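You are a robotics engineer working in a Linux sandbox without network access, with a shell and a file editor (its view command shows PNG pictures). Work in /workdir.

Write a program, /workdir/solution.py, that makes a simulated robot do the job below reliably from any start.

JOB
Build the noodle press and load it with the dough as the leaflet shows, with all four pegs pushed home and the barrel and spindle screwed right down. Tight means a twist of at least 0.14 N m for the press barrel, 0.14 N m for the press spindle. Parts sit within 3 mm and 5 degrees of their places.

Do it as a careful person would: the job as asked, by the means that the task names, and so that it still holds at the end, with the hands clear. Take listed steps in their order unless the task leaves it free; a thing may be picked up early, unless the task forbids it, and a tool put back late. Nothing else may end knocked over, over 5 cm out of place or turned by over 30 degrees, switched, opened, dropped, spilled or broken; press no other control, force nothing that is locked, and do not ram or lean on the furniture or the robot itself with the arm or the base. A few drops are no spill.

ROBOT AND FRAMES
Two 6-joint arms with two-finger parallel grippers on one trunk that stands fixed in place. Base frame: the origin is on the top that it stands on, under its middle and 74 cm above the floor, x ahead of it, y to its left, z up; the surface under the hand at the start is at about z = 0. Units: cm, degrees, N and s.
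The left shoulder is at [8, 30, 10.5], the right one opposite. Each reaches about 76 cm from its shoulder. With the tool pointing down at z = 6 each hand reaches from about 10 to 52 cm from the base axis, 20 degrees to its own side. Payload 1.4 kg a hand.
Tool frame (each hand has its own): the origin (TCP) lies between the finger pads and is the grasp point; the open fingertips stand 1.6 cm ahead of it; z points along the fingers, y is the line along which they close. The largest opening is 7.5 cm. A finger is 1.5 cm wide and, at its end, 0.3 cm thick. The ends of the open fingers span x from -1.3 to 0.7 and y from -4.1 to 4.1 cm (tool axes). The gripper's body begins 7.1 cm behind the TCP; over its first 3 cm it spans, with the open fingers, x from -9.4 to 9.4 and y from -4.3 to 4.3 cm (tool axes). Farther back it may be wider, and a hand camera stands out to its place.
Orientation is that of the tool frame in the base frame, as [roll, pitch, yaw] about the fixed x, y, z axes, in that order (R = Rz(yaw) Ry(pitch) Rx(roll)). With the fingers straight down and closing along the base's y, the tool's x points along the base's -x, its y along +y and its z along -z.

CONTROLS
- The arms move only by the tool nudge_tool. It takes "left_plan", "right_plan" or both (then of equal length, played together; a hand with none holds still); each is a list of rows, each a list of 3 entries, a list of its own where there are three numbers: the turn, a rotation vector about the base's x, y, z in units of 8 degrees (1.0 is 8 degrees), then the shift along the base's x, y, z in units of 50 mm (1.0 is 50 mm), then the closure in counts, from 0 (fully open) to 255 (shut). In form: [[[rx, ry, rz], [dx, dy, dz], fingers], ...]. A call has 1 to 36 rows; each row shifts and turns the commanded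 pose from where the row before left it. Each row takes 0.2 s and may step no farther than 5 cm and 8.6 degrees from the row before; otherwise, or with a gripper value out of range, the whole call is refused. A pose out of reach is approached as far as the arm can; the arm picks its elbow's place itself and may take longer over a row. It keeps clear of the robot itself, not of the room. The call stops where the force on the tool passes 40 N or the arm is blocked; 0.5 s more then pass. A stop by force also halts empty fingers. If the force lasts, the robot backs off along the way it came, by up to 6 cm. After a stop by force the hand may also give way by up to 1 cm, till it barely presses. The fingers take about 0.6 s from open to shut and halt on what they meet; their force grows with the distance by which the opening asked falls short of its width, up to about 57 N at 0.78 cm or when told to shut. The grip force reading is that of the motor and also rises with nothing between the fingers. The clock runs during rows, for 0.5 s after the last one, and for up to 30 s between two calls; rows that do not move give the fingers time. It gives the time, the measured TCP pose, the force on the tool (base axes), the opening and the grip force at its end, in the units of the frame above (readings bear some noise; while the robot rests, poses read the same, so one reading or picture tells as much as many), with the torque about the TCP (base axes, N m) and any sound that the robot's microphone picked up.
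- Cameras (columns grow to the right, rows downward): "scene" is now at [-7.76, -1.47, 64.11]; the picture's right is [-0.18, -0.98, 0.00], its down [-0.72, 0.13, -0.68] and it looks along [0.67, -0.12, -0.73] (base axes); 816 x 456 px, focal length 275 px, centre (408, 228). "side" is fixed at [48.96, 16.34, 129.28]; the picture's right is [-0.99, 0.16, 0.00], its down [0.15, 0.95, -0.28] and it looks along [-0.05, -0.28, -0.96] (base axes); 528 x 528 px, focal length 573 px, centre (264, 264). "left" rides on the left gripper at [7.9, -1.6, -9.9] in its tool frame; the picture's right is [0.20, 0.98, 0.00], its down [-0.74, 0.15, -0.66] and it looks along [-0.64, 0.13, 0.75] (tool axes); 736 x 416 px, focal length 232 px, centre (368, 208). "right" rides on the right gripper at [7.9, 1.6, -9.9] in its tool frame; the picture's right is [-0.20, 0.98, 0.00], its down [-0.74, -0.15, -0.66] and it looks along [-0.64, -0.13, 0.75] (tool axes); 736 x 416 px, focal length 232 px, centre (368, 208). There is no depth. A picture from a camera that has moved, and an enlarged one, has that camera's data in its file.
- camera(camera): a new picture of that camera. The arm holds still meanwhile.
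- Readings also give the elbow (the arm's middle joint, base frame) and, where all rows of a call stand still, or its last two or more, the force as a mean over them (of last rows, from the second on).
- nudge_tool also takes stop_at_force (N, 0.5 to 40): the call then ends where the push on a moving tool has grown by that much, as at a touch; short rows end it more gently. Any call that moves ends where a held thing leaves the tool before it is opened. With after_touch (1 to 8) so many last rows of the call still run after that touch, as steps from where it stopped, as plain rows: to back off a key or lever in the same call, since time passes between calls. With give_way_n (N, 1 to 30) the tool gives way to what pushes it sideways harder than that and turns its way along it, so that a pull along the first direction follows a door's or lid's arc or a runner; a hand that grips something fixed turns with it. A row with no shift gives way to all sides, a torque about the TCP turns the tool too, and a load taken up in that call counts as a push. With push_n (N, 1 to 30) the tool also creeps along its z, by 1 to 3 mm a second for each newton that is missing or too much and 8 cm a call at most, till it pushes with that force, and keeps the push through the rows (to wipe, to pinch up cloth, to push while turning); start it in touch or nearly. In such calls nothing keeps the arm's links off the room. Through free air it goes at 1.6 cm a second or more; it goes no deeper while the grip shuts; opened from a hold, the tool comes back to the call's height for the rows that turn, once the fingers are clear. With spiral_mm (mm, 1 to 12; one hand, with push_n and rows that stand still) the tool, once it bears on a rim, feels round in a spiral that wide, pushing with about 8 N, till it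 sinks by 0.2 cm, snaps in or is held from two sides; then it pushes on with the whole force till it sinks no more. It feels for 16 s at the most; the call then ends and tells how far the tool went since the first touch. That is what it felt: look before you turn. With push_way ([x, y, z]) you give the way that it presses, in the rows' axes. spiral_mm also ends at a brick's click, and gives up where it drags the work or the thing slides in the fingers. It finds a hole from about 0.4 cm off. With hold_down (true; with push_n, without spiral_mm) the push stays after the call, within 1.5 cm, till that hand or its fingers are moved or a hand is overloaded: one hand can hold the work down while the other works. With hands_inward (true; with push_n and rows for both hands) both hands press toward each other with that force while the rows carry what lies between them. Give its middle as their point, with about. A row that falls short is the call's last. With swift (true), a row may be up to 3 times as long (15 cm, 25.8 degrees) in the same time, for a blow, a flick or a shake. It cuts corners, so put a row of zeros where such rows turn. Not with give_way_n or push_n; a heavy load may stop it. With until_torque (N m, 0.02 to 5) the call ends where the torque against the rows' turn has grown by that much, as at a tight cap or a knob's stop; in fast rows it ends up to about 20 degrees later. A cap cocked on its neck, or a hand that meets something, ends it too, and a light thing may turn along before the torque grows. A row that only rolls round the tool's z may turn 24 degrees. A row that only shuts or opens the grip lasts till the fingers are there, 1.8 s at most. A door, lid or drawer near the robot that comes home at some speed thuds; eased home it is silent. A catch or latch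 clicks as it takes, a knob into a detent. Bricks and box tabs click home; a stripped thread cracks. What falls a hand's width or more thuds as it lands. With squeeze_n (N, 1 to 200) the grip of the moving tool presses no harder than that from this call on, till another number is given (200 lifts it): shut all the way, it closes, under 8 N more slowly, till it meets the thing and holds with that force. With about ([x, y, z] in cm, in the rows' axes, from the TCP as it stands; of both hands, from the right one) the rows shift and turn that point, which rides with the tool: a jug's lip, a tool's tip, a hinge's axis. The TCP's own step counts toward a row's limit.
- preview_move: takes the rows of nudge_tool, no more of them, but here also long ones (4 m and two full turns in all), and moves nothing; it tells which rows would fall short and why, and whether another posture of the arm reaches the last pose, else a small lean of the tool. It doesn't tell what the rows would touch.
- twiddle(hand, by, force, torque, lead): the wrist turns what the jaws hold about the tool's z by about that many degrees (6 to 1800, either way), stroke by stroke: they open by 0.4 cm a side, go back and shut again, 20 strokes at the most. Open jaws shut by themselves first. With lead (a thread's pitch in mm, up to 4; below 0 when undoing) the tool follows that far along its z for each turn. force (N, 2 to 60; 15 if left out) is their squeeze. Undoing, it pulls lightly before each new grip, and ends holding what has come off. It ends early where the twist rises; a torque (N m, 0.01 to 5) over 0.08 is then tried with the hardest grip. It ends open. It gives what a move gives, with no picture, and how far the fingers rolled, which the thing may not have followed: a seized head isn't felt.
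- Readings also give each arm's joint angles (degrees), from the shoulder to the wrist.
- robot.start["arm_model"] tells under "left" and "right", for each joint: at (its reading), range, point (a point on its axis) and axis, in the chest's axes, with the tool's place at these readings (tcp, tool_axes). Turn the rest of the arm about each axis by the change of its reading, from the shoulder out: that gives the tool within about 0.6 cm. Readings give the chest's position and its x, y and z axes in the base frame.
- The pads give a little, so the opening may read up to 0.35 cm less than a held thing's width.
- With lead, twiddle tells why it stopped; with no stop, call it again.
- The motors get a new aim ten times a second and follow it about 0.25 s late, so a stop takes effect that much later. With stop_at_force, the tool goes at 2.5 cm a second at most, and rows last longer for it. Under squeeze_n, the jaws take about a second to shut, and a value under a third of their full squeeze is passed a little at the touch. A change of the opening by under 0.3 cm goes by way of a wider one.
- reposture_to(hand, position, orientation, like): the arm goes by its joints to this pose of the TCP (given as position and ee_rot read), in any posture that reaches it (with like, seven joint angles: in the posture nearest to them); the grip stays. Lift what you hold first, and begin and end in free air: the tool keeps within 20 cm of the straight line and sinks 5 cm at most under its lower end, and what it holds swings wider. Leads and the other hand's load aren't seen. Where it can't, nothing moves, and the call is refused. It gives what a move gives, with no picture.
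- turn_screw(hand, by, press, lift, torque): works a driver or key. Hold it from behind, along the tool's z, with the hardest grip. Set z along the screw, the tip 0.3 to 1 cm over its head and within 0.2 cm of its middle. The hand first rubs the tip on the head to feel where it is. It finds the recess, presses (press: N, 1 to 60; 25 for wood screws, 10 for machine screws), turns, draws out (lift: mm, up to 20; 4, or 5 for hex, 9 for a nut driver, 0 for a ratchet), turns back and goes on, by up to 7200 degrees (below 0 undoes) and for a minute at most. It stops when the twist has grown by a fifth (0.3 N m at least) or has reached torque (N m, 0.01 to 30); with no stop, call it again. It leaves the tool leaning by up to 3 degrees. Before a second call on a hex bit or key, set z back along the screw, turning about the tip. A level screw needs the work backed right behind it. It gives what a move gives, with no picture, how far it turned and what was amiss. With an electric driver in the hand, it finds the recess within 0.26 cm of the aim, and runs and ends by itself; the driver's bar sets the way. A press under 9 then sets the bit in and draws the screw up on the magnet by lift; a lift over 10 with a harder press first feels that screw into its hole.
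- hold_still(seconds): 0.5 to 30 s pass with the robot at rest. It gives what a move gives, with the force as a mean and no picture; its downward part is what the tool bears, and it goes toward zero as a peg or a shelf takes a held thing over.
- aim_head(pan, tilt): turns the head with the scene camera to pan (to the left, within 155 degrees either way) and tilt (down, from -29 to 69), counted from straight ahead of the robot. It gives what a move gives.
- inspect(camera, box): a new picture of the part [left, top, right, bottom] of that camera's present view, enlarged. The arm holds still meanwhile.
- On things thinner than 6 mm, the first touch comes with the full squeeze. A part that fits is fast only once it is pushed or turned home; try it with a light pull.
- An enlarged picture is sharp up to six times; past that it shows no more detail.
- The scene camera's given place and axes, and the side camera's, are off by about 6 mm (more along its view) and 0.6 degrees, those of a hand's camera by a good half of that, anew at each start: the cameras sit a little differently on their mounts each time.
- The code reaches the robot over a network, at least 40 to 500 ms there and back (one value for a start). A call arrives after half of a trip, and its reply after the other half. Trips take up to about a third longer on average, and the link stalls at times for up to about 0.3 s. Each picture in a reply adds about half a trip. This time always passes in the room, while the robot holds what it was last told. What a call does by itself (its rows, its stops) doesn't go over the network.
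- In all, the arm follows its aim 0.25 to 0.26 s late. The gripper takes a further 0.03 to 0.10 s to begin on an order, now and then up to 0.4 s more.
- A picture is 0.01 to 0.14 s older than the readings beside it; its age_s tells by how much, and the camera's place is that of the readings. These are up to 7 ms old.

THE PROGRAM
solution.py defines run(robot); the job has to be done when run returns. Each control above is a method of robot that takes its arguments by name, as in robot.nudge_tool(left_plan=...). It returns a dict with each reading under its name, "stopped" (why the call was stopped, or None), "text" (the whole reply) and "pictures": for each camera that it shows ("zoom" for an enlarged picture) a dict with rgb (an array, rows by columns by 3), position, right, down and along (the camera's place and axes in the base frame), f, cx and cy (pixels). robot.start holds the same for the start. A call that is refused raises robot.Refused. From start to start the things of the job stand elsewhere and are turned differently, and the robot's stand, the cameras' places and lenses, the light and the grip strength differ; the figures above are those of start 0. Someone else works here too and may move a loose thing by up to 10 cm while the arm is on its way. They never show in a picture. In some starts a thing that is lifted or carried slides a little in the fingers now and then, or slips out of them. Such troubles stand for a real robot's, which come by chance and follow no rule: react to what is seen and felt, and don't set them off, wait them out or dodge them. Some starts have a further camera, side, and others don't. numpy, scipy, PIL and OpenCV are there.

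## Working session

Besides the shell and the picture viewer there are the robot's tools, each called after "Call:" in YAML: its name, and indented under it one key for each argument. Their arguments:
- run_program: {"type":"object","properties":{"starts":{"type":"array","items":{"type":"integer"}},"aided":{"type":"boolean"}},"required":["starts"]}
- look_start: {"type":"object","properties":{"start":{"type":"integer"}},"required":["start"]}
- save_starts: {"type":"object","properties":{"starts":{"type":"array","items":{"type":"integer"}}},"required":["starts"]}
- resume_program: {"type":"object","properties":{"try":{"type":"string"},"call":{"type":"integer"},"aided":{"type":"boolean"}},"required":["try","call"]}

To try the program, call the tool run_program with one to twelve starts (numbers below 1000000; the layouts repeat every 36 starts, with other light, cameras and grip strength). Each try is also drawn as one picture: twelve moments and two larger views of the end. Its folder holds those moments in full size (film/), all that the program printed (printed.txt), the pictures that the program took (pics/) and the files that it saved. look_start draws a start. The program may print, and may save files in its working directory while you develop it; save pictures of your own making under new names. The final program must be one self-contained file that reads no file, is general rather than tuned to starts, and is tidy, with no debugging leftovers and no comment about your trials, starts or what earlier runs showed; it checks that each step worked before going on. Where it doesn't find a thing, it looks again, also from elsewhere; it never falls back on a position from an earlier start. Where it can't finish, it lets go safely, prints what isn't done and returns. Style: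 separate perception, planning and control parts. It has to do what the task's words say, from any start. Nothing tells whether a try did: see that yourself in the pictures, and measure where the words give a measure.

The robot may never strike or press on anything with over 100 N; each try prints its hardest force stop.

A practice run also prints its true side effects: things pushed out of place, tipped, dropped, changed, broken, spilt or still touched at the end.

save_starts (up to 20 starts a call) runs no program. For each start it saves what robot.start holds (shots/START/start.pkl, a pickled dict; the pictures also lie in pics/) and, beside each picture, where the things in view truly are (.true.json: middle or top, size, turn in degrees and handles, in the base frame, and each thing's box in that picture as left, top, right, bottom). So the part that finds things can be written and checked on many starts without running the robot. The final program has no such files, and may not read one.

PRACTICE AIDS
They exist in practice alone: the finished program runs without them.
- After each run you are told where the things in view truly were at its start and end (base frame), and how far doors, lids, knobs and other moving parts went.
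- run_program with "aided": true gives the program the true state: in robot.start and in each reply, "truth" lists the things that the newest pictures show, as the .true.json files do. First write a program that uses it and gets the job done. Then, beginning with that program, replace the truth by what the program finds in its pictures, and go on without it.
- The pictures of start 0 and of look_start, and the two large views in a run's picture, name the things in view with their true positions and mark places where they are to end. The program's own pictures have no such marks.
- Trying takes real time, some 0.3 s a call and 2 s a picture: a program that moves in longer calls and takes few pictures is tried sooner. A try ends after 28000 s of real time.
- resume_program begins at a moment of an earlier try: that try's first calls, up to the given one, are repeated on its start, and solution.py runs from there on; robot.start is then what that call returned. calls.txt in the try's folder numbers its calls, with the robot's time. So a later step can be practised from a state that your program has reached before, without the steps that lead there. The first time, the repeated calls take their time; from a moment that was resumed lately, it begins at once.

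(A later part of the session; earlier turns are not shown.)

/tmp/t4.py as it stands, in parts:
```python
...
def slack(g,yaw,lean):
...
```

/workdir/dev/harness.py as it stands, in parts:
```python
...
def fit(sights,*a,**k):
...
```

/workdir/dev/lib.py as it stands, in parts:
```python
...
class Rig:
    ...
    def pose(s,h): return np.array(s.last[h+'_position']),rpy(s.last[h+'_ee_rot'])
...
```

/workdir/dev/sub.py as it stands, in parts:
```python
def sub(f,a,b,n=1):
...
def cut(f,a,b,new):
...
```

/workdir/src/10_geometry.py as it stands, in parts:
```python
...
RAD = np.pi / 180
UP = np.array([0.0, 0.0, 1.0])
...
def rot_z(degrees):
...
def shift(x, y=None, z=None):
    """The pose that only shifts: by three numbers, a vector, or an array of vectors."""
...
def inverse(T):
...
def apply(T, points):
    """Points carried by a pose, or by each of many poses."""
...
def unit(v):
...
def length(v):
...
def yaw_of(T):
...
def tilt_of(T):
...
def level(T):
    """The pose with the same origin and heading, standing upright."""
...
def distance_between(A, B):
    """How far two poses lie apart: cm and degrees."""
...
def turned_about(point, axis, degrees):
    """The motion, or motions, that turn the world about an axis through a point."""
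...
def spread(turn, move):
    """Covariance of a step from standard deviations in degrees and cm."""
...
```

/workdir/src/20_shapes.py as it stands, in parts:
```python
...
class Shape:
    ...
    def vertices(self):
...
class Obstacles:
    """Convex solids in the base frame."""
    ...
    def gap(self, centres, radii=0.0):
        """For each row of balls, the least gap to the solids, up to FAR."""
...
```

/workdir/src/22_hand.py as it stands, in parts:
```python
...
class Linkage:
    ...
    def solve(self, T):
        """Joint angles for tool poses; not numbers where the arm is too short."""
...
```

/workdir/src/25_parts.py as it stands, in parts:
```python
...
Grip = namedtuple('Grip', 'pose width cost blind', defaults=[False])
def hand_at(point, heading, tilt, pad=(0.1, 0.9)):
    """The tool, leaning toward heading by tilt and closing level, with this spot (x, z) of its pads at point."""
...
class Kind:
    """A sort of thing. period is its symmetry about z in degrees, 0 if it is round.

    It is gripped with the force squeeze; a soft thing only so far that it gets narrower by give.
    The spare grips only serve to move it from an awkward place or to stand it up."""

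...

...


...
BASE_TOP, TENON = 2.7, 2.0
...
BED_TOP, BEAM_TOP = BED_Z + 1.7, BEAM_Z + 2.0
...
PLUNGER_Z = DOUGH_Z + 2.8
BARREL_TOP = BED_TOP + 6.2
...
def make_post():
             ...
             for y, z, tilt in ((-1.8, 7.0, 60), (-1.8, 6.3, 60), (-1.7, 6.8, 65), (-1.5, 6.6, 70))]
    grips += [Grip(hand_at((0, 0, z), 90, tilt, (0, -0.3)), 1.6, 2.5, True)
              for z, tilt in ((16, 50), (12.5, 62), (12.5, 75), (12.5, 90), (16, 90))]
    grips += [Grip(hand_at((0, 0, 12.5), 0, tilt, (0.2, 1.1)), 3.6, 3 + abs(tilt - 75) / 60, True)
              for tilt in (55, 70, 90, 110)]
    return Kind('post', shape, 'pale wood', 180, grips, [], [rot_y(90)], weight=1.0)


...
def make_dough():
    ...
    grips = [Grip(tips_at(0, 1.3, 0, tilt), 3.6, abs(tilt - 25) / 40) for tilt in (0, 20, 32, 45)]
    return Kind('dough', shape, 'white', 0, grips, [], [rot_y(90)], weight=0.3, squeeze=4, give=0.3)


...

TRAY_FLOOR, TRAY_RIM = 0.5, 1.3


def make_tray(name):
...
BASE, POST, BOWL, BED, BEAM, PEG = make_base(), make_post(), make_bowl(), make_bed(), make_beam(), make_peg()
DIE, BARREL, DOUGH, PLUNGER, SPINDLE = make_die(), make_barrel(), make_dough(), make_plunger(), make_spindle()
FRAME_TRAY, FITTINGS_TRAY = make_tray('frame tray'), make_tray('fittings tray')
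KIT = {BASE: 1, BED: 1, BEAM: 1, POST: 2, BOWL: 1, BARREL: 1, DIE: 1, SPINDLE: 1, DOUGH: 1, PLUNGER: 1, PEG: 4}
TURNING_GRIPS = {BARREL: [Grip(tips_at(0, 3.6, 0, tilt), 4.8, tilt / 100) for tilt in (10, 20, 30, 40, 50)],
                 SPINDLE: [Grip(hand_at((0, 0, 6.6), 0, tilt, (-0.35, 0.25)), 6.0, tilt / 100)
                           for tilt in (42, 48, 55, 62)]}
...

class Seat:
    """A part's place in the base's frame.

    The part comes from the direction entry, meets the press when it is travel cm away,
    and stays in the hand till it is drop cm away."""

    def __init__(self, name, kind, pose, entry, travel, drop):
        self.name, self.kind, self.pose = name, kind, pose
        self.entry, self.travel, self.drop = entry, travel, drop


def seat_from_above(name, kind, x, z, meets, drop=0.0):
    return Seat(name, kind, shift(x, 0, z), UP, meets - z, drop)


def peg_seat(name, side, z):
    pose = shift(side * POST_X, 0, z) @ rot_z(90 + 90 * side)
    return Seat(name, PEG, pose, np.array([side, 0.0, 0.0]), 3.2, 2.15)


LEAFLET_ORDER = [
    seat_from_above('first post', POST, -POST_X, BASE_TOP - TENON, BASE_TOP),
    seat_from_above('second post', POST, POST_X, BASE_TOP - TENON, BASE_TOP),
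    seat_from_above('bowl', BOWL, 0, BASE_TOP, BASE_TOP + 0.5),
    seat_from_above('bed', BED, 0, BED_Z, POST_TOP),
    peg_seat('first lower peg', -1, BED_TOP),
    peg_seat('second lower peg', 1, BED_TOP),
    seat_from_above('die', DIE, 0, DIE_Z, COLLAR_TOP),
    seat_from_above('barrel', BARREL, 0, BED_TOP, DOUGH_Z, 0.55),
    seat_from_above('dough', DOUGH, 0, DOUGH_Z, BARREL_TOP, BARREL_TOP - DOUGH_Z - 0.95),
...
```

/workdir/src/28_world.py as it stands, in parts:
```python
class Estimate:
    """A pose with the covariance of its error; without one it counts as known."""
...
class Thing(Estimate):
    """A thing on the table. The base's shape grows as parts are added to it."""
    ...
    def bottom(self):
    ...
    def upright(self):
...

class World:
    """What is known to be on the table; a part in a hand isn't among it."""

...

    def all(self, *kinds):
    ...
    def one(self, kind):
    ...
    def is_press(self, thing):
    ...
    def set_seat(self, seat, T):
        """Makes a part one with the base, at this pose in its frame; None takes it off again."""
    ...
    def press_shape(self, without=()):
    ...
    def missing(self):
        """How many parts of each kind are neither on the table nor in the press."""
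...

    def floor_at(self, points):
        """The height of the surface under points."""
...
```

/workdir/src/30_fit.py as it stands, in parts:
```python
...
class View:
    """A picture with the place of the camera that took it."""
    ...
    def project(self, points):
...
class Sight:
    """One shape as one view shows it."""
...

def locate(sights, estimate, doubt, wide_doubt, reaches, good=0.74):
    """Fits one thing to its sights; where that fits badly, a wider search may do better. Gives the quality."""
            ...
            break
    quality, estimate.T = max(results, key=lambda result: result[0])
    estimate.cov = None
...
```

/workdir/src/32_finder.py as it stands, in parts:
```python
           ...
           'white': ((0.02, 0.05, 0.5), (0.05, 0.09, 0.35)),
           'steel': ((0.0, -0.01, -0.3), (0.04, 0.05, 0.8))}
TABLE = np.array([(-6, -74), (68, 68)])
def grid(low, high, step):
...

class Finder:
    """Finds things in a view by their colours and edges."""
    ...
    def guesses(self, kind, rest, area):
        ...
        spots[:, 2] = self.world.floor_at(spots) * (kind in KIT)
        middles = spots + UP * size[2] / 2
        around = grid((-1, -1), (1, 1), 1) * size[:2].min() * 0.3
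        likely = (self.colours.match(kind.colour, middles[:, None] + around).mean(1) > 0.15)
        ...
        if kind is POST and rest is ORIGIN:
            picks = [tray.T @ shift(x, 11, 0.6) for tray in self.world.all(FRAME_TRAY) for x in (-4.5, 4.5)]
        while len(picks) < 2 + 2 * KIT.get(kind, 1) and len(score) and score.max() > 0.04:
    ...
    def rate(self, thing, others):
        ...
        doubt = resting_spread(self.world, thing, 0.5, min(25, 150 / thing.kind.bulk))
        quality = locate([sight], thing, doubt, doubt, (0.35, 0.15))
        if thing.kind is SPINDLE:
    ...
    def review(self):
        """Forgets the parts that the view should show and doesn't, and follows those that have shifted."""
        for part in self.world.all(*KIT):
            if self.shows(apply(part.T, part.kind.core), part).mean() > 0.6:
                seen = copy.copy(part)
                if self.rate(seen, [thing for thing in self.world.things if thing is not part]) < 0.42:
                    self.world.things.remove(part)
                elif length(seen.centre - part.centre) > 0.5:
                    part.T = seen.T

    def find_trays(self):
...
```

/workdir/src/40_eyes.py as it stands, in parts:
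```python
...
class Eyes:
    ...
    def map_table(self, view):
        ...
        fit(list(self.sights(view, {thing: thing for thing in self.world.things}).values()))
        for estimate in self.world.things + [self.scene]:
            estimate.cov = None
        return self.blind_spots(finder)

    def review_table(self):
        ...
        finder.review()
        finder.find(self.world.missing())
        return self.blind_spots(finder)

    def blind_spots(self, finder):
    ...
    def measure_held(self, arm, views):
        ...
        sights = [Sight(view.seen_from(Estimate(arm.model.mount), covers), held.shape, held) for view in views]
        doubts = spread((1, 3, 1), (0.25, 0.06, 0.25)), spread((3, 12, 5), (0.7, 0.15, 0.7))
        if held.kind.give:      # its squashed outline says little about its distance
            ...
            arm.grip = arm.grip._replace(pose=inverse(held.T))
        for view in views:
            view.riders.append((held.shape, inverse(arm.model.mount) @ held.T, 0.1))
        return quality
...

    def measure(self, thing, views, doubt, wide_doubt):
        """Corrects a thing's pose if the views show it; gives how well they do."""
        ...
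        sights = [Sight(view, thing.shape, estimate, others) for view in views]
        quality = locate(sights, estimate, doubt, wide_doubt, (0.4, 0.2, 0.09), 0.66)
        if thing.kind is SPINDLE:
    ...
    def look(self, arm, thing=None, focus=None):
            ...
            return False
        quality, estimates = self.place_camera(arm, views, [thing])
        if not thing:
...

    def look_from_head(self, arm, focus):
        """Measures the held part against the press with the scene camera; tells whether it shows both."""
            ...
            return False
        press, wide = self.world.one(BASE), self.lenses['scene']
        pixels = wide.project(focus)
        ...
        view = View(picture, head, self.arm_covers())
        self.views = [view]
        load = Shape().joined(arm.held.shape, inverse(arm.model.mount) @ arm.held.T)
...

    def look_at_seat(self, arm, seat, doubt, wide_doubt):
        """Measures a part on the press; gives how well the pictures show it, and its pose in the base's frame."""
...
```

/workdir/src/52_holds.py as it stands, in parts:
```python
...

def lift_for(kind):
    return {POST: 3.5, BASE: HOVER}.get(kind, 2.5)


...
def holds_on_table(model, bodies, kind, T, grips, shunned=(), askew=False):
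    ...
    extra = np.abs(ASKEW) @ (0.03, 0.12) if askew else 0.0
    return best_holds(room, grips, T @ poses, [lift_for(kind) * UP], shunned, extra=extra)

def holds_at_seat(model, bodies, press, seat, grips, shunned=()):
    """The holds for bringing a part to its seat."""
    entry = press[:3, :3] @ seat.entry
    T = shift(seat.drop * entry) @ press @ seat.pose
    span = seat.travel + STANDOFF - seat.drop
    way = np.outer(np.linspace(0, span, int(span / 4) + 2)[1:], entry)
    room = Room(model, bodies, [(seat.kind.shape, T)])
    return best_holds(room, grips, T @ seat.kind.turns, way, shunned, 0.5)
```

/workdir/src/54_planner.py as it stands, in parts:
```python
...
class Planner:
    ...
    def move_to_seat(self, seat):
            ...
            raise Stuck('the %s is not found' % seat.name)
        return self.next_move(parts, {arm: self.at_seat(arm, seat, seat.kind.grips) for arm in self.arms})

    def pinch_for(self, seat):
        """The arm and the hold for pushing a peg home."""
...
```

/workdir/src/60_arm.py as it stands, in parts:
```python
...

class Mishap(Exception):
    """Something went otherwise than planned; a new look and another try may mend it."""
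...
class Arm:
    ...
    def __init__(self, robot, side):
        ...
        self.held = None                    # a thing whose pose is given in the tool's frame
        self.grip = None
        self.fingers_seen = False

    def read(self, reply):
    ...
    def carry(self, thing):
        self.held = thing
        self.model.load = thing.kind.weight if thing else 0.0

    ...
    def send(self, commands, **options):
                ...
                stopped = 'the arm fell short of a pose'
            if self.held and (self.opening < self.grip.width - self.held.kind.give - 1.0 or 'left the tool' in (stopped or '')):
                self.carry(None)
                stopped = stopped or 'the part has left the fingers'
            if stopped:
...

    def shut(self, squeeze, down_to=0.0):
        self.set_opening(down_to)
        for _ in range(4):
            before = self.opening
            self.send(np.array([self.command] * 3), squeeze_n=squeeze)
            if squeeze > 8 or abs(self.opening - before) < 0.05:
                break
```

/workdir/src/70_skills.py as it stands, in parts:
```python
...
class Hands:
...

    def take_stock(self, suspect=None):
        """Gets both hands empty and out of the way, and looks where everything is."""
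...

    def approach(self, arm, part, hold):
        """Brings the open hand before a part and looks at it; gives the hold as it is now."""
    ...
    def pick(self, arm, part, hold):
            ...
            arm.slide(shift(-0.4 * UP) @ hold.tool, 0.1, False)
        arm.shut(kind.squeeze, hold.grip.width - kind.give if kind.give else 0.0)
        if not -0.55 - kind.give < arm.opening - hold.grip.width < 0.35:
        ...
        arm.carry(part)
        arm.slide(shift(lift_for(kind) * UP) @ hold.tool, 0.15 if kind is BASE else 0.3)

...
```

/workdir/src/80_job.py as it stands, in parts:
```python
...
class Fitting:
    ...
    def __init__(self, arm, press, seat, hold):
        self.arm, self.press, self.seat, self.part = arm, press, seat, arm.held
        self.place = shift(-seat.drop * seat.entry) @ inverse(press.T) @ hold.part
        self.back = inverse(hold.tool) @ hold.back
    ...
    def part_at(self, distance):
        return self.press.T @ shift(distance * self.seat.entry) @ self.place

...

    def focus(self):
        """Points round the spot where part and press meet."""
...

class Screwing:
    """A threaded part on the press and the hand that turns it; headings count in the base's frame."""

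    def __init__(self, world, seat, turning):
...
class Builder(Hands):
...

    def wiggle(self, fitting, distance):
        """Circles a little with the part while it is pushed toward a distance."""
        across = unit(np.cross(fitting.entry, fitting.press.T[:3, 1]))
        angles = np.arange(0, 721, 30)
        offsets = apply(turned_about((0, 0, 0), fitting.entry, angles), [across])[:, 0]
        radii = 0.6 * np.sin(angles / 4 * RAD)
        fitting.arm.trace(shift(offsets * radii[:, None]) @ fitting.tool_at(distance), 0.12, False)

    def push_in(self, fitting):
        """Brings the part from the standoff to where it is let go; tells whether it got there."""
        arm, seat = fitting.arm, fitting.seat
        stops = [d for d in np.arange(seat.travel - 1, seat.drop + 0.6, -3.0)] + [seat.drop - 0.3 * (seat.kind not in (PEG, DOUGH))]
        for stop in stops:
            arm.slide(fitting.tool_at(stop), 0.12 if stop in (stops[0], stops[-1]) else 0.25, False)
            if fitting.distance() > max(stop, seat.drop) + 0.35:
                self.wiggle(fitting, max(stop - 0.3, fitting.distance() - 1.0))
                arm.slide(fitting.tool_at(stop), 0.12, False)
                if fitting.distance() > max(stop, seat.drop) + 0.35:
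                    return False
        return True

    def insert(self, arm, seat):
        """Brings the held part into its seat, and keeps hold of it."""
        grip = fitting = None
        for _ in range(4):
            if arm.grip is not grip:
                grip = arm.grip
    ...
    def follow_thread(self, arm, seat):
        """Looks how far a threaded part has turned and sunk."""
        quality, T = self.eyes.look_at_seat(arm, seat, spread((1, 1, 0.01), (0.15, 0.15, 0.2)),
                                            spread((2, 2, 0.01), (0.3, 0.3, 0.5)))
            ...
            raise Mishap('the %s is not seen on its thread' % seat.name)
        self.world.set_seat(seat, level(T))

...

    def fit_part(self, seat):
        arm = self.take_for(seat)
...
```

```bash
cd /workdir; cp -r src /tmp/src_036; cat > /tmp/ed1.py <<'E'
exec(open('/workdir/dev/sub.py').read())
# dough grip, loss of a part
sub('25',"weight=0.3, squeeze=4, give=0.3)","weight=0.3, squeeze=1, give=0.5)")
sub('25',"It is gripped with the force squeeze; a soft thing only so far that it gets narrower by give.","It is gripped with the force squeeze, under which a soft thing gets narrower by up to give.")
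cut('60',"    def shut(self, squeeze, down_to=0.0):","XXXX","") if False else None
s=open('/workdir/src/60_arm.py').read()
s=s[:s.index("    def shut(self, squeeze, down_to")]+'''    def shut(self, squeeze):
        self.set_opening(0.0)
        for _ in range(4):
            before = self.opening
            self.read(self.robot.nudge_tool(**{self.side + '_plan': [[[0, 0, 0], [0, 0, 0], self.fingers]] * 3},
                                            squeeze_n=squeeze), True)
            if squeeze > 8 or abs(self.opening - before) < 0.05:
                break
'''
s=s[:s.index("    def shut(self, squeeze):")]+'''    def shut(self, squeeze):
        self.set_opening(0.0)
        for _ in range(4):
            before = self.opening
            try:
                self.send(np.array([self.command] * 3), squeeze_n=squeeze)
            except Mishap as stop:      # a soft thing that yields to the fingers may be reported as lost
                if LOST not in str(stop):
                    raise
            if squeeze > 8 or abs(self.opening - before) < 0.05:
                break
'''
open('/workdir/src/60_arm.py','w').write(s)
sub('60',"class Mishap(Exception):","LOST = 'left the tool'      # the robot's words for a held thing that has slipped\n\n\nclass Mishap(Exception):")
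sub('60',"""            if self.held and (self.opening < self.grip.width - self.held.kind.give - 1.0 or 'left the tool' in (stopped or '')):
                self.carry(None)
""","""            if self.held and LOST in (stopped or ''):
                self.read(self.robot.hold_still(seconds=2))
            if self.held and self.opening < max(self.gripped - 0.7, self.gripped / 2):
                self.carry(None)
""")
sub('60',"""        self.grip = None
""","""        self.grip = None
        self.taken = self.gripped = None    # the held thing's pose and the opening when it last came to rest
""")
sub('60',"""        self.held = thing
        self.model.load""","""        self.held, self.taken, self.gripped = thing, thing and thing.T, self.opening
        self.model.load""")
sub('70',"arm.shut(kind.squeeze, hold.grip.width - kind.give if kind.give else 0.0)","arm.shut(kind.squeeze)")

# locate with a list of doubts
cut('30',"def locate(","    quality, estimate.T = max(",'''def locate(sights, estimate, doubts, reaches, good=0.74):
    """Fits one thing to its sights; while that fits badly, wider doubts are searched. Gives the quality."""
    start, results = estimate.T, []
    for stage, doubt in enumerate(doubts):
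        estimate.T, estimate.cov = start, doubt
        if stage:
            align(sights[-1:], estimate, 400)
        results.append((fit(sights, reaches, {estimate: start})[-1] - 0.02 * stage, estimate.T))
        if results[-1][0] > good:
            break
''')
sub('32',"locate([sight], thing, doubt, doubt, (0.35, 0.15))","locate([sight], thing, [doubt, doubt], (0.35, 0.15))")
cut('40',"        doubts = spread((1, 3, 1)","        for view in views:\n            view.riders",'''        firm = (0.8, 0.4, 0.8)      # a part seen end-on hardly shows its lean, so that is trusted till it has slipped
        doubts = [spread(firm, (0.15, 0.06, 0.15)), spread(firm, (0.8, 0.1, 0.8)), spread((3, 12, 5), (0.7, 0.15, 0.7))]
        if held.kind.give:      # its squashed outline says little about its distance
            axis = np.r_[0, 0, 0, held.T[:3, 2]]
            doubts = [spread(0.5, 0.02) + np.outer(axis, axis) * slide ** 2 for slide in (0.15, 0.5)] + doubts[2:]
        held.T = arm.taken
        quality = locate(sights, held, doubts, (0.35, 0.18, 0.09), 0.5 if held.kind.give else 0.62)
        if quality < self.HELD:
            held.T = arm.taken
        if np.any(np.greater(distance_between(arm.taken, held.T), (0.45, 2))):
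            arm.taken = held.T
        if np.any(np.greater(distance_between(inverse(arm.grip.pose), held.T), (0.8, 7))):
            arm.grip = arm.grip._replace(pose=inverse(held.T))
''')
sub('40',"def measure(self, thing, views, doubt, wide_doubt):","def measure(self, thing, views, doubts):")
sub('40',"locate(sights, estimate, doubt, wide_doubt, (0.4","locate(sights, estimate, doubts, (0.4")
cut('40',"        quality, estimates = self.place_camera(arm, views, [thing])","    def look_from_head",'''        edge_on = thing and thing.kind is POST and thing.upright()
        quality, estimates = self.place_camera(arm, views, [] if edge_on else [thing])
        if not thing:
            return bool(arm.held) or quality > self.SEEN
        before, thing.T = thing.T, estimates[thing].T
        if edge_on:
            for tray in self.world.all(FRAME_TRAY):
                thing.T = racked(thing.T, estimates[tray].T)
            doubts = [edge_on_spread(thing.T, move) for move in (0.25, 0.8)]
        else:
            near = (0.2, 0.8) if self.world.is_press(thing) else (0.4, 3)
            doubts = [resting_spread(self.world, thing, *size) for size in (near, (0.8, min(15, 80 / thing.kind.bulk)))]
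        if self.measure(thing, views, doubts) > self.SEEN:
            return True
        thing.T = before
        return False

    def head_view(self, focus):
        """An enlarged view of some points by the scene camera, whose pose may be corrected by what it shows."""
        wide = self.lenses['scene']
        pixels = wide.project(focus)
        picture = self.enlarged('scene', wide, pixels.min(0) - 15, pixels.max(0) + 15)
        return View(picture, Estimate(self.scene.T, spread(0.2, 0.3)), self.arm_covers())

''')
cut('40',"        press, wide = self.world.one(BASE), self.lenses['scene']","        self.views = [view]",'''        press, view = self.world.one(BASE), self.head_view(focus)
        head, hand = view.camera, arm.model.camera(arm.q)
''')
s=open('/workdir/src/40_eyes.py').read()
s=s[:s.index("    def look_at_seat(")]+'''    def look_at_seat(self, arm, seat, place, doubts):
        """Measures a part that is expected at a place in the base's frame; gives its pose there, or None."""
        press, taken = self.world.one(BASE), self.world.seated.get(seat)
        corners = apply(press.T @ place, seat.kind.shape.vertices())
        views = self.views = self.hand_views(arm, corners if seat.kind.bulk < 12 else None)
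        self.world.set_seat(seat, place)
        self.place_camera(arm, views, [press])
        self.measure(press, views, [spread((0.15, 0.15, 0.8), (0.2, 0.2, 0.06)), spread((0.2, 0.2, 2), (0.5, 0.5, 0.1))])
        self.world.set_seat(seat, None)
        part = Thing(seat.kind, press.T @ place)
        quality = self.measure(part, views, doubts)
        self.world.set_seat(seat, taken)
        found = inverse(press.T) @ part.T
        return found if quality > self.SEEN and seat.distance(found) > -0.45 else None

    def dough_in_barrel(self):
        """Whether the scene camera shows the dough's white top down in the barrel."""
        press = self.world.one(BASE)
        view = self.head_view(apply(press.T, press.shape.vertices()))
        self.views = [view]
        sights = [Sight(view, press.shape, press)]
        align(sights, view.camera, 400)
        fit(sights)
        eye = apply(inverse(press.T), view.eye)
        top = grid((-1.2, -1.2), (1.2, 1.2), 0.2) + PLUNGER_Z * UP
        mouth = top + (eye - top) * (BARREL_TOP - PLUNGER_Z) / (eye[2] - PLUNGER_Z)
        top = top[(np.hypot(*top[:, :2].T) < 1.3) & (np.hypot(*mouth[:, :2].T) < 1.7)]
        return Colours(view).match('shaded white', apply(press.T, top)[None]).mean() > 0.5
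'''
open('/workdir/src/40_eyes.py','w').write(s)
sub('40',"""        for estimate in self.world.things + [self.scene]:
            estimate.cov = None
""","""        for estimate in self.world.things + [self.scene]:
            estimate.cov = None
        self.world.rack_posts()
""")
sub('40',"""        finder.find(self.world.missing())
""","""        finder.find(self.world.missing())
        self.world.rack_posts()
""")
sub('32',"class Finder:",'''def edge_on_spread(T, move):
    """How far a post may be off; as it is gripped edge-on, a picture then tells little of its distance and turn."""
    axes = np.kron(np.eye(2), T[:3, :3])
    return axes @ spread((0.15, 0.15, 0.3), (move, 0.04, 0.04)) @ axes.T


class Finder:''')
sub('32',"picks = [tray.T @ shift(x, 11, 0.6) for tray in self.world.all(FRAME_TRAY) for x in (-4.5, 4.5)]","picks = [tray.T @ slot for tray in self.world.all(FRAME_TRAY) for slot in RACK]")
sub('25',"TRAY_FLOOR, TRAY_RIM = 0.5, 1.3\n","TRAY_FLOOR, TRAY_RIM = 0.5, 1.3\nRACK = shift([(-4.5, 11, 0.6), (4.5, 11, 0.6)])      # where the posts stand in the frame tray's block\n")
sub('28',"class World:",'''def racked(post, tray):
    """A post's pose, set right into the tray's block if it stands there."""
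    for place in (tray @ RACK[:, None] @ POST.turns).reshape(-1, 4, 4):
        if np.all(np.less(distance_between(post, place), (2, 20))):
            return place
    return post


class World:''')
sub('28',"    def floor_at(self, points):",'''    def rack_posts(self):
        for tray, post in itertools.product(self.all(FRAME_TRAY), self.all(POST)):
            post.T = racked(post.T, tray.T)

    def ledges(self):
        """The boards of the press that a part may fall on: the pose of each top face, and half its width."""
        boards = [(BASE_TOP, 5.5)] + [{BED: (BED_TOP, 2.8), BEAM: (BEAM_TOP, 2.1)}[seat.kind]
                                      for seat in self.seated if seat.kind in (BED, BEAM)]
        return [(base.T @ shift(0, 0, z), half) for base in filter(self.is_press, self.things) for z, half in boards]

    def floor_at(self, points):''')
sub('32',"""        middles = spots + UP * size[2] / 2
""","""        if kind.bulk < 12:
            spots = np.concatenate([spots] + [apply(T, grid((-11.5, -half), (11.5, half), step))
                                              for T, half in self.world.ledges()])
        middles = spots + UP * size[2] / 2
""")
sub('32',"""           'steel':""","""           'shaded white': ((0.08, 0.2, 0.0), (0.06, 0.13, 0.6)),
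           'steel':""")
sub('32',"""        for part in self.world.all(*KIT):
            if self.shows(apply(part.T, part.kind.core), part).mean() > 0.6:
                seen = copy.copy(part)
                if self.rate(seen, [thing for thing in self.world.things if thing is not part]) < 0.42:
                    self.world.things.remove(part)
                elif length(seen.centre - part.centre) > 0.5:
                    part.T = seen.T
""","""        for thing in list(self.world.things):
            if self.shows(apply(thing.T, thing.kind.core), thing).mean() > (0.6 if thing.kind in KIT else 0.2):
                seen = copy.copy(thing)
                if self.rate(seen, [other for other in self.world.things if other is not thing]) < 0.42:
                    if thing.kind in KIT:
                        self.world.things.remove(thing)
                elif length(seen.centre - thing.centre) > 0.5:
                    thing.T = seen.T
""")

# seats
cut('25',"class Seat:","def seat_from_above",'''class Seat:
    """A part's place in the base's frame.

    The part comes from the direction entry, meets the press when it is travel cm away,
    and stays in the hand till it is drop cm away; it may stop short of that by slack."""

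    def __init__(self, name, kind, pose, entry, travel, drop, slack=0.35):
        self.name, self.kind, self.pose = name, kind, pose
        self.entry, self.travel, self.drop, self.slack = entry, travel, drop, slack

    def offset(self, distance):
        """The shift from the seat of a part that is so far away; a peg comes down onto the board that it slides on."""
        rise = 0.05 + 0.55 * max(distance - self.travel - 0.3, 0) if self.kind is PEG else 0
        return distance * self.entry + rise * UP

    def distance(self, T):
        return (T[:3, 3] - self.pose[:3, 3]) @ self.entry

    def holds(self, T):
        """Whether a part at T sits as it should when it is let go."""
        aside = length(T[:3, 3] - self.pose[:3, 3] - self.distance(T) * self.entry)
        if self.kind is PEG:
            return self.distance(T) < 2.6 and aside < 0.55 and distance_between(T, self.pose)[1] < 14
        if self.kind in TURNING_GRIPS:
            return self.distance(T) < self.drop + 0.4 and aside < 0.6 and tilt_of(T) < 6
        return self.distance(T) < 0.25 and aside < 0.45 and tilt_of(T) < 4.5


''')
sub('25',"3.2, 2.15)","3.2, 1.2, 1.25)")
sub('52',"""    entry = press[:3, :3] @ seat.entry
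    T = shift(seat.drop * entry) @ press @ seat.pose
    span = seat.travel + STANDOFF - seat.drop
    way = np.outer(np.linspace(0, span, int(span / 4) + 2)[1:], entry)
""","""    T = press @ shift(seat.offset(seat.drop)) @ seat.pose
    distances = np.linspace(seat.drop, seat.travel + STANDOFF, int((seat.travel - seat.drop) / 4) + 2)[1:]
    way = [press[:3, :3] @ (seat.offset(distance) - seat.offset(seat.drop)) for distance in distances]
""")
sub('80',"self.place = shift(-seat.drop * seat.entry) @","self.place = shift(-seat.offset(seat.drop)) @")
sub('80',"self.press.T @ shift(distance * self.seat.entry) @ self.place","self.press.T @ shift(self.seat.offset(distance)) @ self.place")
cut('80',"    def focus(self):","\n\nclass Screwing",'''    def nose(self, distance):
        """The corners of the part's leading end."""
        corners = self.part.shape.vertices()
        depth = corners @ self.place[:3, :3].T @ self.seat.entry
        return apply(self.part_at(distance), corners[depth < depth.min() + 2.9])

    def focus(self):
        """Points round the spot where part and press meet."""
        return np.r_[self.nose(self.standoff), self.nose(self.standoff - 3)]
''')
sub('80',"""        for _ in range(4):
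            if not (self.eyes.look_from_head(arm, fitting.focus()) if arm.grip.blind
                    else self.eyes.look(arm, self.press, fitting.focus())):
                raise Mishap('the %s and its place are not both in sight' % seat.name)
""","""        for again in range(4):
            before = self.press.centre
            if not (self.eyes.look_from_head(arm, fitting.focus()) if arm.grip.blind
                    else self.eyes.look(arm, self.press, fitting.focus())):
                raise Mishap('the %s and its place are not both in sight' % seat.name)
            if again and length(self.press.centre - before) > 0.7:
                raise Mishap('the press shifts as the %s comes near' % seat.name)
""")
cut('80',"    def wiggle(","    def insert(",'''    def wiggle(self, fitting, distance):
        """Circles and rocks the part a little while it is pushed toward a distance."""
        across, nose = unit(np.cross(fitting.entry, self.press.T[:3, 1])), fitting.nose(distance)
        rock = min(3.0, 40 / length(np.ptp(nose, axis=0)))
        tools = []
        for angle in range(0, 721, 30):
            swell = np.sin(angle / 4 * RAD)
            aside, axis = apply(turned_about((0, 0, 0), fitting.entry, np.array([angle, -angle])), [across])[:, 0]
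            tools.append(shift(0.6 * swell * aside) @ turned_about(nose.mean(0), axis, rock * min(2 * swell, 1)))
        fitting.arm.trace(np.array(tools) @ fitting.tool_at(distance), 0.15, False)

    def push_in(self, fitting):
        """Brings the part from the standoff to where it is let go; tells whether it got there."""
        arm, seat = fitting.arm, fitting.seat
        step, beyond = {PEG: (0.5, 0.0), DOUGH: (3.0, 0.0)}.get(seat.kind, (3.0, 0.3))
        stops = [*np.arange(seat.travel - 1, seat.drop + 0.2 * step, -step), seat.drop - beyond]
        for stop in stops:
            arm.slide(fitting.tool_at(stop), 0.12 if stop in (stops[0], stops[-1]) else 0.25, False)
            if fitting.distance() > max(stop + 0.35, seat.drop + seat.slack):
                self.wiggle(fitting, max(stop - 0.3, fitting.distance() - 1.0))
                arm.slide(fitting.tool_at(stop), 0.12, False)
            if fitting.distance() > max(stop, seat.drop) + 0.35:
                return fitting.distance() < seat.drop + seat.slack
        return True

''')
cut('80',"        quality, T = self.eyes.look_at_seat(arm, seat, spread((1, 1, 0.01)","        self.world.set_seat(seat, level(T))",'''        doubts = [spread((1, 1, 0.01), (0.15, 0.15, 0.2)), spread((2, 2, 0.01), (0.3, 0.3, 0.5))]
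        T = self.eyes.look_at_seat(arm, seat, self.world.seated[seat], doubts)
        if T is None:
            raise Mishap('the %s is not seen on its thread' % seat.name)
''')
s=open('/workdir/src/80_job.py').read()
s=s[:s.index("    def fit_part(")]+'''    def check_seat(self, arm, seat, place):
        """Looks at a seat. A part that sits right there counts as fitted, one that sits wrong as loose."""
        if seat.kind is DOUGH:
            self.park(arm)
            found = place if self.eyes.dough_in_barrel() else None
        else:
            doubts = [spread(2, 0.2), spread(5, 0.6), spread(8, 1.0)]
            if seat.kind is POST:
                doubts = [spread((0.7, 0.7, 0.5), (0.1, 0.1, rise)) for rise in (0.2, 0.8)]
            found = self.eyes.look_at_seat(arm, seat, place, doubts)
        self.world.set_seat(seat, None)
        if found is not None and seat.holds(found):
            along = seat.distance(found) * (seat.kind is PEG or seat.kind in TURNING_GRIPS)
            turn = yaw_of(found) * (seat.kind is SPINDLE)
            self.world.set_seat(seat, shift(along * seat.entry) @ seat.pose @ rot_z(turn))
        elif found is not None:
            self.world.things.append(Thing(seat.kind, self.press.T @ found))

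    def visit_seat(self, seat):
        """Checks a seat with an empty hand."""
        arm, hold = self.planner.view_of(seat)
        if seat.kind is not DOUGH:
            self.travel(arm, arm.model.solve(hold.back), opening_for(hold.grip.width))
        expected = shift(seat.offset(seat.drop * (seat.kind is not DOUGH))) @ seat.pose
        self.check_seat(arm, seat, self.world.seated.get(seat, expected))

    def fit_part(self, seat):
        arm = self.take_for(seat)
        fitting = self.insert(arm, seat)
        if seat.kind in TURNING_GRIPS:
            self.start_thread(fitting)
        distance = {PEG: fitting.distance(), DOUGH: 0.0}.get(seat.kind, seat.drop)
        place = shift(distance * seat.entry) @ fitting.place
        self.let_go(fitting)
        self.world.set_seat(seat, place)
        self.check_seat(arm, seat, place)
        if seat not in self.world.seated:
            raise Mishap('the %s does not sit right' % seat.name)

    def do_step(self, seat):
        if seat not in self.world.seated:
            self.fit_part(seat)
        if seat.kind is PEG:
            self.push_home(seat)
        if seat.kind in TURNING_GRIPS:
            self.screw_down(seat)


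class Job(Builder):
    """The leaflet's steps in their order."""
    TRIES = 7

    def insist(self, step, seat=None):
        """Does a step; after a mishap it takes stock and tries again."""
        self.planner.shunned, trouble = [], None
        for _ in range(self.TRIES):
            try:
                if trouble:
                    self.take_stock(seat, getattr(trouble, 'suspect', None))
                return step(seat) if seat else step()
            except (Mishap, Stuck) as error:
                trouble = error
                self.note(error)
        raise Stuck(str(trouble))

    def take_stock(self, seat, suspect):
        """Gets both hands empty and out of the way, and looks where everything is."""
        self.clear_hands()
        if suspect in self.world.things:
            self.world.things.remove(suspect)
        spots = self.eyes.review_table()
        if not self.press:
            self.search(*spots)
        if seat and self.press and (seat in self.world.seated or seat.kind in self.world.missing()):
            self.visit_seat(seat)
            if self.world.missing():
                self.clear_hands()
                spots = self.eyes.review_table()
        self.search(*spots)
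        if not self.press:
            raise Mishap('the base is not found')

    def note(self, error):
        pass

    def get_ready(self):
        self.fold_arms()
        self.robot.aim_head(pan=0, tilt=55)
        spots, blind = self.eyes.map_table(self.eyes.survey())
        for arm in self.arms:
            self.calibrate(arm)
        self.search(spots, blind)
        self.planner.choose_site()
'''
open('/workdir/src/80_job.py','w').write(s)
cut('70',"    def take_stock(","    def approach(",'''    def clear_hands(self):
        """Gets both hands empty and out of the way."""
        for arm in self.arms:
            if not self.is_parked(arm):
                self.planner.shunned.append(arm.tool)
                arm.slide(self.room(arm).way_out(arm.tool, arm.opening, arm.load_points()))
            if arm.held:
                self.put_down(arm, self.planner.spot_for(arm))
        for arm in self.arms:
            self.park(arm)

''')
sub('54',"    def pinch_for(self, seat):",'''    def view_of(self, seat):
        """The arm and the hold from before which a hand's camera shows a seat."""
        options = [(arm, hold) for arm in self.arms
                   for hold in holds_at_seat(arm.model, self.bodies(arm, [seat]), self.world.one(BASE).T, seat,
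                                             seat.kind.grips, self.shunned)]
        arm, hold = min(options, key=lambda option: total(option[1]))
        if np.isinf(hold.cost):
            raise Stuck('no arm gets to the place of the %s' % seat.name)
        return arm, hold

    def pinch_for(self, seat):''')
sub('54',"""        return self.next_move(parts, {arm""","""        press = Obstacles([(self.world.press_shape(), self.world.one(BASE).T)])
        parts = [part for part in parts if part.bottom() > 1.5 and press.gap(apply(part.T, part.kind.skin)[None]) < 0.5
                 ] or parts      # one that lies on the press is in the way, so it goes first
        return self.next_move(parts, {arm""")
# posts: only the low grips serve at the seat
sub('25',"""    grips += [Grip(hand_at((0, 0, z), 90, tilt, (0, -0.3)), 1.6, 2.5, True)
              for z, tilt in ((16, 50), (12.5, 62), (12.5, 75), (12.5, 90), (16, 90))]
    grips += [Grip(hand_at((0, 0, 12.5), 0, tilt, (0.2, 1.1)), 3.6, 3 + abs(tilt - 75) / 60, True)
              for tilt in (55, 70, 90, 110)]
    return Kind('post', shape, 'pale wood', 180, grips, [], ""","""    spare = [Grip(hand_at((0, 0, z), 90, tilt, (0, -0.3)), 1.6, 1.0)
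             for z, tilt in ((16, 50), (12.5, 62), (12.5, 75), (12.5, 90), (16, 90))]
    spare += [Grip(hand_at((0, 0, 12.5), 0, tilt, (0.2, 1.1)), 3.6, 1.5 + abs(tilt - 75) / 60)
              for tilt in (55, 70, 90, 110)]
    return Kind('post', shape, 'pale wood', 180, grips, spare, """)
# lifting clear of the press
sub('52',"""def lift_for(kind):
    return {POST: 3.5, BASE: HOVER}.get(kind, 2.5)
""","""def lift_for(kind, T=None, bodies=()):
    \"\"\"How far a part is raised when it is taken at T; one that sits in the press has to come clear of it.\"\"\"
    least = {POST: 3.5, BASE: HOVER}.get(kind, 2.5)
    if T is None or kind is BASE or T[2, 3] < BASE_TOP:
        return least
    heights = np.arange(least, 20)
    return heights[np.argmax(Obstacles(bodies).gap(apply(shift(np.outer(heights, UP)) @ T, kind.skin)) > 0.1)]
""")
sub('52',"""    return best_holds(room, grips, T @ poses, [lift_for(kind) * UP], shunned, extra=extra)""","""    lift = lift_for(kind, T, bodies)
    way = np.outer(np.linspace(0, lift, int(lift / 4) + 2)[1:], UP)
    return best_holds(room, grips, T @ poses, way, shunned, extra=extra)""")
sub('70',"""        arm.slide(shift(lift_for(kind) * UP) @ hold.tool, 0.15 if kind is BASE else 0.3)""","""        lift = lift_for(kind, hold.part, self.world.bodies())
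        arm.slide(shift(lift * UP) @ hold.tool, 0.15 if kind is BASE else 0.3)""")
E
python /tmp/ed1.py; cat dev/sub.py; sed -n '/def gap/,/^class Room/p' src/50_room.py; sed -n '/^def distance_between/,/^def straight/p;/^def turned_about/,/^def spread/p' src/10_geometry.py
```

```text
def sub(f,a,b,n=1):
    import glob
    f=glob.glob('/workdir/src/%s*.py'%f)[0] if f[0].isdigit() else '/workdir/'+f
    s=open(f).read(); assert a in s,(f,a[:80]); open(f,'w').write(s.replace(a,b,n))
def cut(f,a,b,new):
    "replaces from marker a up to (not including) marker b; b None = end of file"
    import glob
    f=glob.glob('/workdir/src/%s*.py'%f)[0] if f[0].isdigit() else '/workdir/'+f
    s=open(f).read(); i=s.index(a); j=s.index(b,i+1) if b else len(s); open(f,'w').write(s[:i]+new+s[j:])
    def gaps(self, q, opening):
        """The gaps of fingertips, fingers, palm and links to things, and their heights."""
        groups = arm_balls(self.model, q, opening)
        gaps = np.stack([self.others.gap(*group) for group in groups], 1)
        gaps[:, 2] = np.minimum(gaps[:, 2], self_gap(self.model.linkage, q, opening) - 0.15)
        for k in (2, 3):
            gaps[:, k] = np.minimum(gaps[:, k], self.handled.gap(*groups[k]))
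        (palm, radii), (links, thickness) = groups[2:]
        upper_arm = len(LINK_BALLS[1])
        apart = np.linalg.norm(palm[:, :, None] - links[:, None, :upper_arm], axis=-1)
        gaps[:, 3] = np.minimum(gaps[:, 3], (apart - radii[:, None] - thickness[:upper_arm]).min((1, 2)))
        return gaps, np.stack([(centres[..., 2] - radii).min(1) for centres, radii in groups], 1)

    def reach_cost(self, tools):
        q = self.model.solve(tools)
        margin = self.model.linkage.margin(q)
        near = np.maximum(margin, 0)
        return q, np.where(margin > 0, 2 * np.exp(-near / 7) + 3 * np.exp(-near / 2), np.inf)

    def cost(self, tools, opening):
        """How cramped the arm is with its tool at each of these poses; infinite where it can't be."""
        q, cost = self.reach_cost(tools)
        reached = np.isfinite(cost)
        if reached.any():
            gaps, heights = self.gaps(q[reached], np.broadcast_to(opening, cost.shape)[reached])
            heights -= self.floor
            heights[:, 0] += np.where(heights[:, 0] > 0.05, 1, -1)
            gaps = np.minimum(gaps, heights)
            cramped = 3 * np.sum(np.maximum(1 - gaps / self.WANTED, 0) ** 2, 1)
            cost[reached] += np.where((gaps < self.LEAST).any(1), np.inf, cramped)
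        return cost

    def leeway(self, q, opening, load):
        """The least gap and height of the arm and of the points that it carries in its tool's frame."""
        gaps, heights = self.gaps(q, opening)
        leeway = np.c_[gaps.min(1), heights.min(1)]
        if load is not None:
            points = apply(self.model.tool(q), load)
            leeway = np.minimum(leeway, np.c_[self.others.gap(points), points[..., 2].min(1)])
        return leeway

    def way_out(self, T, opening, load=None):
        """The end of the best straight move, up or back, that gets the tool clear of things."""
        backward = -T[:3, 2]
        flat = unit(backward * [1, 1, 0] + 0.05 * UP)
        best = -np.inf, T
        for direction in unit([UP, UP + backward, backward, flat + backward, flat]):
            tools = shift(np.outer(np.arange(0, 9.1, 0.75), direction)) @ T
            q, cost = self.reach_cost(tools)
            count = np.isfinite(np.cumsum(cost[1:])).sum() + 1
            if count > 1 and np.isfinite(q[0]).all():
                gaps, heights = self.leeway(q[:count], opening, load).T
                worst = np.minimum.accumulate(np.minimum(gaps - min(gaps[0], 1.0), 0))
                scores = 6 * worst + gaps + 0.3 * np.minimum(heights, self.CRUISING[1])
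                best = max(best, (scores.max(), tools[scores.argmax()]), key=lambda pair: pair[0])
        return best[1]

    def detours(self, start, goal, count, wild, random):
        """Postures beside the straight way. Unless wild, they leave the tool's tilt as it is."""
        linkage = self.model.linkage
        line = start + np.clip(random.uniform(-0.3, 1.3, (count, 1)), 0, 1) * (goal - start)
        tools = linkage.tool(line)
        offsets = (random.normal(size=(count, 3)) * [0.7, 0.7, 0.5] + 0.7 * UP) * random.uniform(2, 18, (count, 1))
        nodes = linkage.solve(shift(offsets) @ tools)
        folded = np.c_[line[:, 0], np.tile(FOLDED, (count, 1))]
        nodes = np.where(np.isfinite(nodes), nodes, line)
        nodes += min(1, 3 * wild) * random.random((count, 1)) ** 2 * (folded - nodes)
        return nodes + wild * random.normal(size=nodes.shape) * random.random((count, 1)) * [25, 25, 30, 45, 45, 70]

    def exits(self, start):
        """Postures that lie straight above, behind and around one."""
        T = self.model.linkage.tool(start)
        rays = (rot_z(np.arange(0, 360, 45))[:, None] @ rot_y([-10, -45]))[..., :3, 0].reshape(-1, 3)
        q = self.model.linkage.solve(shift(np.r_[8 * rays, [4 * UP, 9 * UP, 15 * UP, -8 * T[:3, 2]]]) @ T)
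        return q[np.isfinite(q).all(1)]

    def route(self, start, goal, opening, load=None):
        """Postures that lead from start to goal with room to spare, on straight lines of the joints."""
        linkage = self.model.linkage
        ends = np.array([start, goal])
        end_leeway = self.leeway(ends, opening, load)
        least_margin = min(linkage.margin(ends).min(), 5) - 1
        random = np.random.default_rng(0)

        def free(q):
            away = np.linalg.norm((q[:, None] - ends) * JOINT_SCALE, axis=-1)
            needed = np.minimum(self.CRUISING, (end_leeway + away[..., None] * [0.15, 0.5 * slack]).min(1))
            return np.all(self.leeway(q, opening, load) > needed * slack - 0.25, 1) & (linkage.margin(q) > least_margin)

        for count, slack, wild in ((40, 1.0, 0), (100, 0.8, 0.15), (200, 0.6, 0.4), (400, 0.4, 1)):
            if free(joint_line(start, goal)).all():
                return ends
            trees = [Tree(end, free, self.exits(end)) for end in ends]
            for k, target in enumerate(self.detours(start, goal, count, wild, random)):
                one, other = trees[::-1] if k % 2 else trees
                one.grow(target)
                if other.grow(one.nodes[-1]):
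                    return shortened(trees[0].last_branch()[::-1] + trees[1].last_branch()[1:], free)
        raise Stuck('there is no free way for the arm')


JOINT_SCALE = np.array([0.7, 0.7, 0.6, 0.35, 0.35, 0.2])      # about how many cm a degree moves the hand


def joint_line(a, b):
    return np.linspace(a, b, int(length((b - a) * JOINT_SCALE) / 1.3) + 3)


class Tree:
    """Postures that are linked to a root by free lines."""

    def __init__(self, root, free, first_targets):
        self.nodes, self.parents, self.free = [root], [None], free
        for target in first_targets:
            self.grow(target, 0)

    def grow(self, target, parent=None):
        """Goes from the nearest node toward a target as far as the way is free; tells whether it gets there."""
        if parent is None:
            parent = np.linalg.norm((np.array(self.nodes) - target) * JOINT_SCALE, axis=1).argmin()
        line = joint_line(self.nodes[parent], target)
        steps = np.cumprod(self.free(line[1:])).sum()
        arrived = steps == len(line) - 1
        if arrived or steps > 2:
            for step in list(range(6, steps - 2, 6)) + [steps if arrived else steps - 1]:
                self.nodes.append(line[step])
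                self.parents.append(parent)
                parent = len(self.nodes) - 1
        return arrived

    def last_branch(self):
        branch = [len(self.nodes) - 1]
        while self.parents[branch[-1]] is not None:
            branch.append(self.parents[branch[-1]])
        return [self.nodes[k] for k in branch]


def shortened(way, free):
    """The way without the corners that can be cut."""
    for _ in range(2):
        fine, way = np.concatenate([joint_line(a, b)[:-1:4] for a, b in zip(way, way[1:])] + [way[-1:]]), way[:1]
        at, way = 0, list(way)
        while at < len(fine) - 1:
            at = next((k for k in range(len(fine) - 1, at + 1, -1) if free(joint_line(fine[at], fine[k])).all()), at + 1)
            way.append(fine[at])
        way.reverse()
    return np.array(way)
def distance_between(A, B):
    """How far two poses lie apart: cm and degrees."""
    step = step_between(A, B)
    return length(step[3:]), length(step[:3]) / RAD


def straight(A, B, spacing=1.0):
def turned_about(point, axis, degrees):
    """The motion, or motions, that turn the world about an axis through a point."""
    turn = np.multiply.outer(np.asarray(degrees, float) * RAD, np.r_[unit(axis), 0, 0, 0])
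    return moved(shift(point), turn) @ shift(-np.asarray(point, float))


def spread(turn, move):
```

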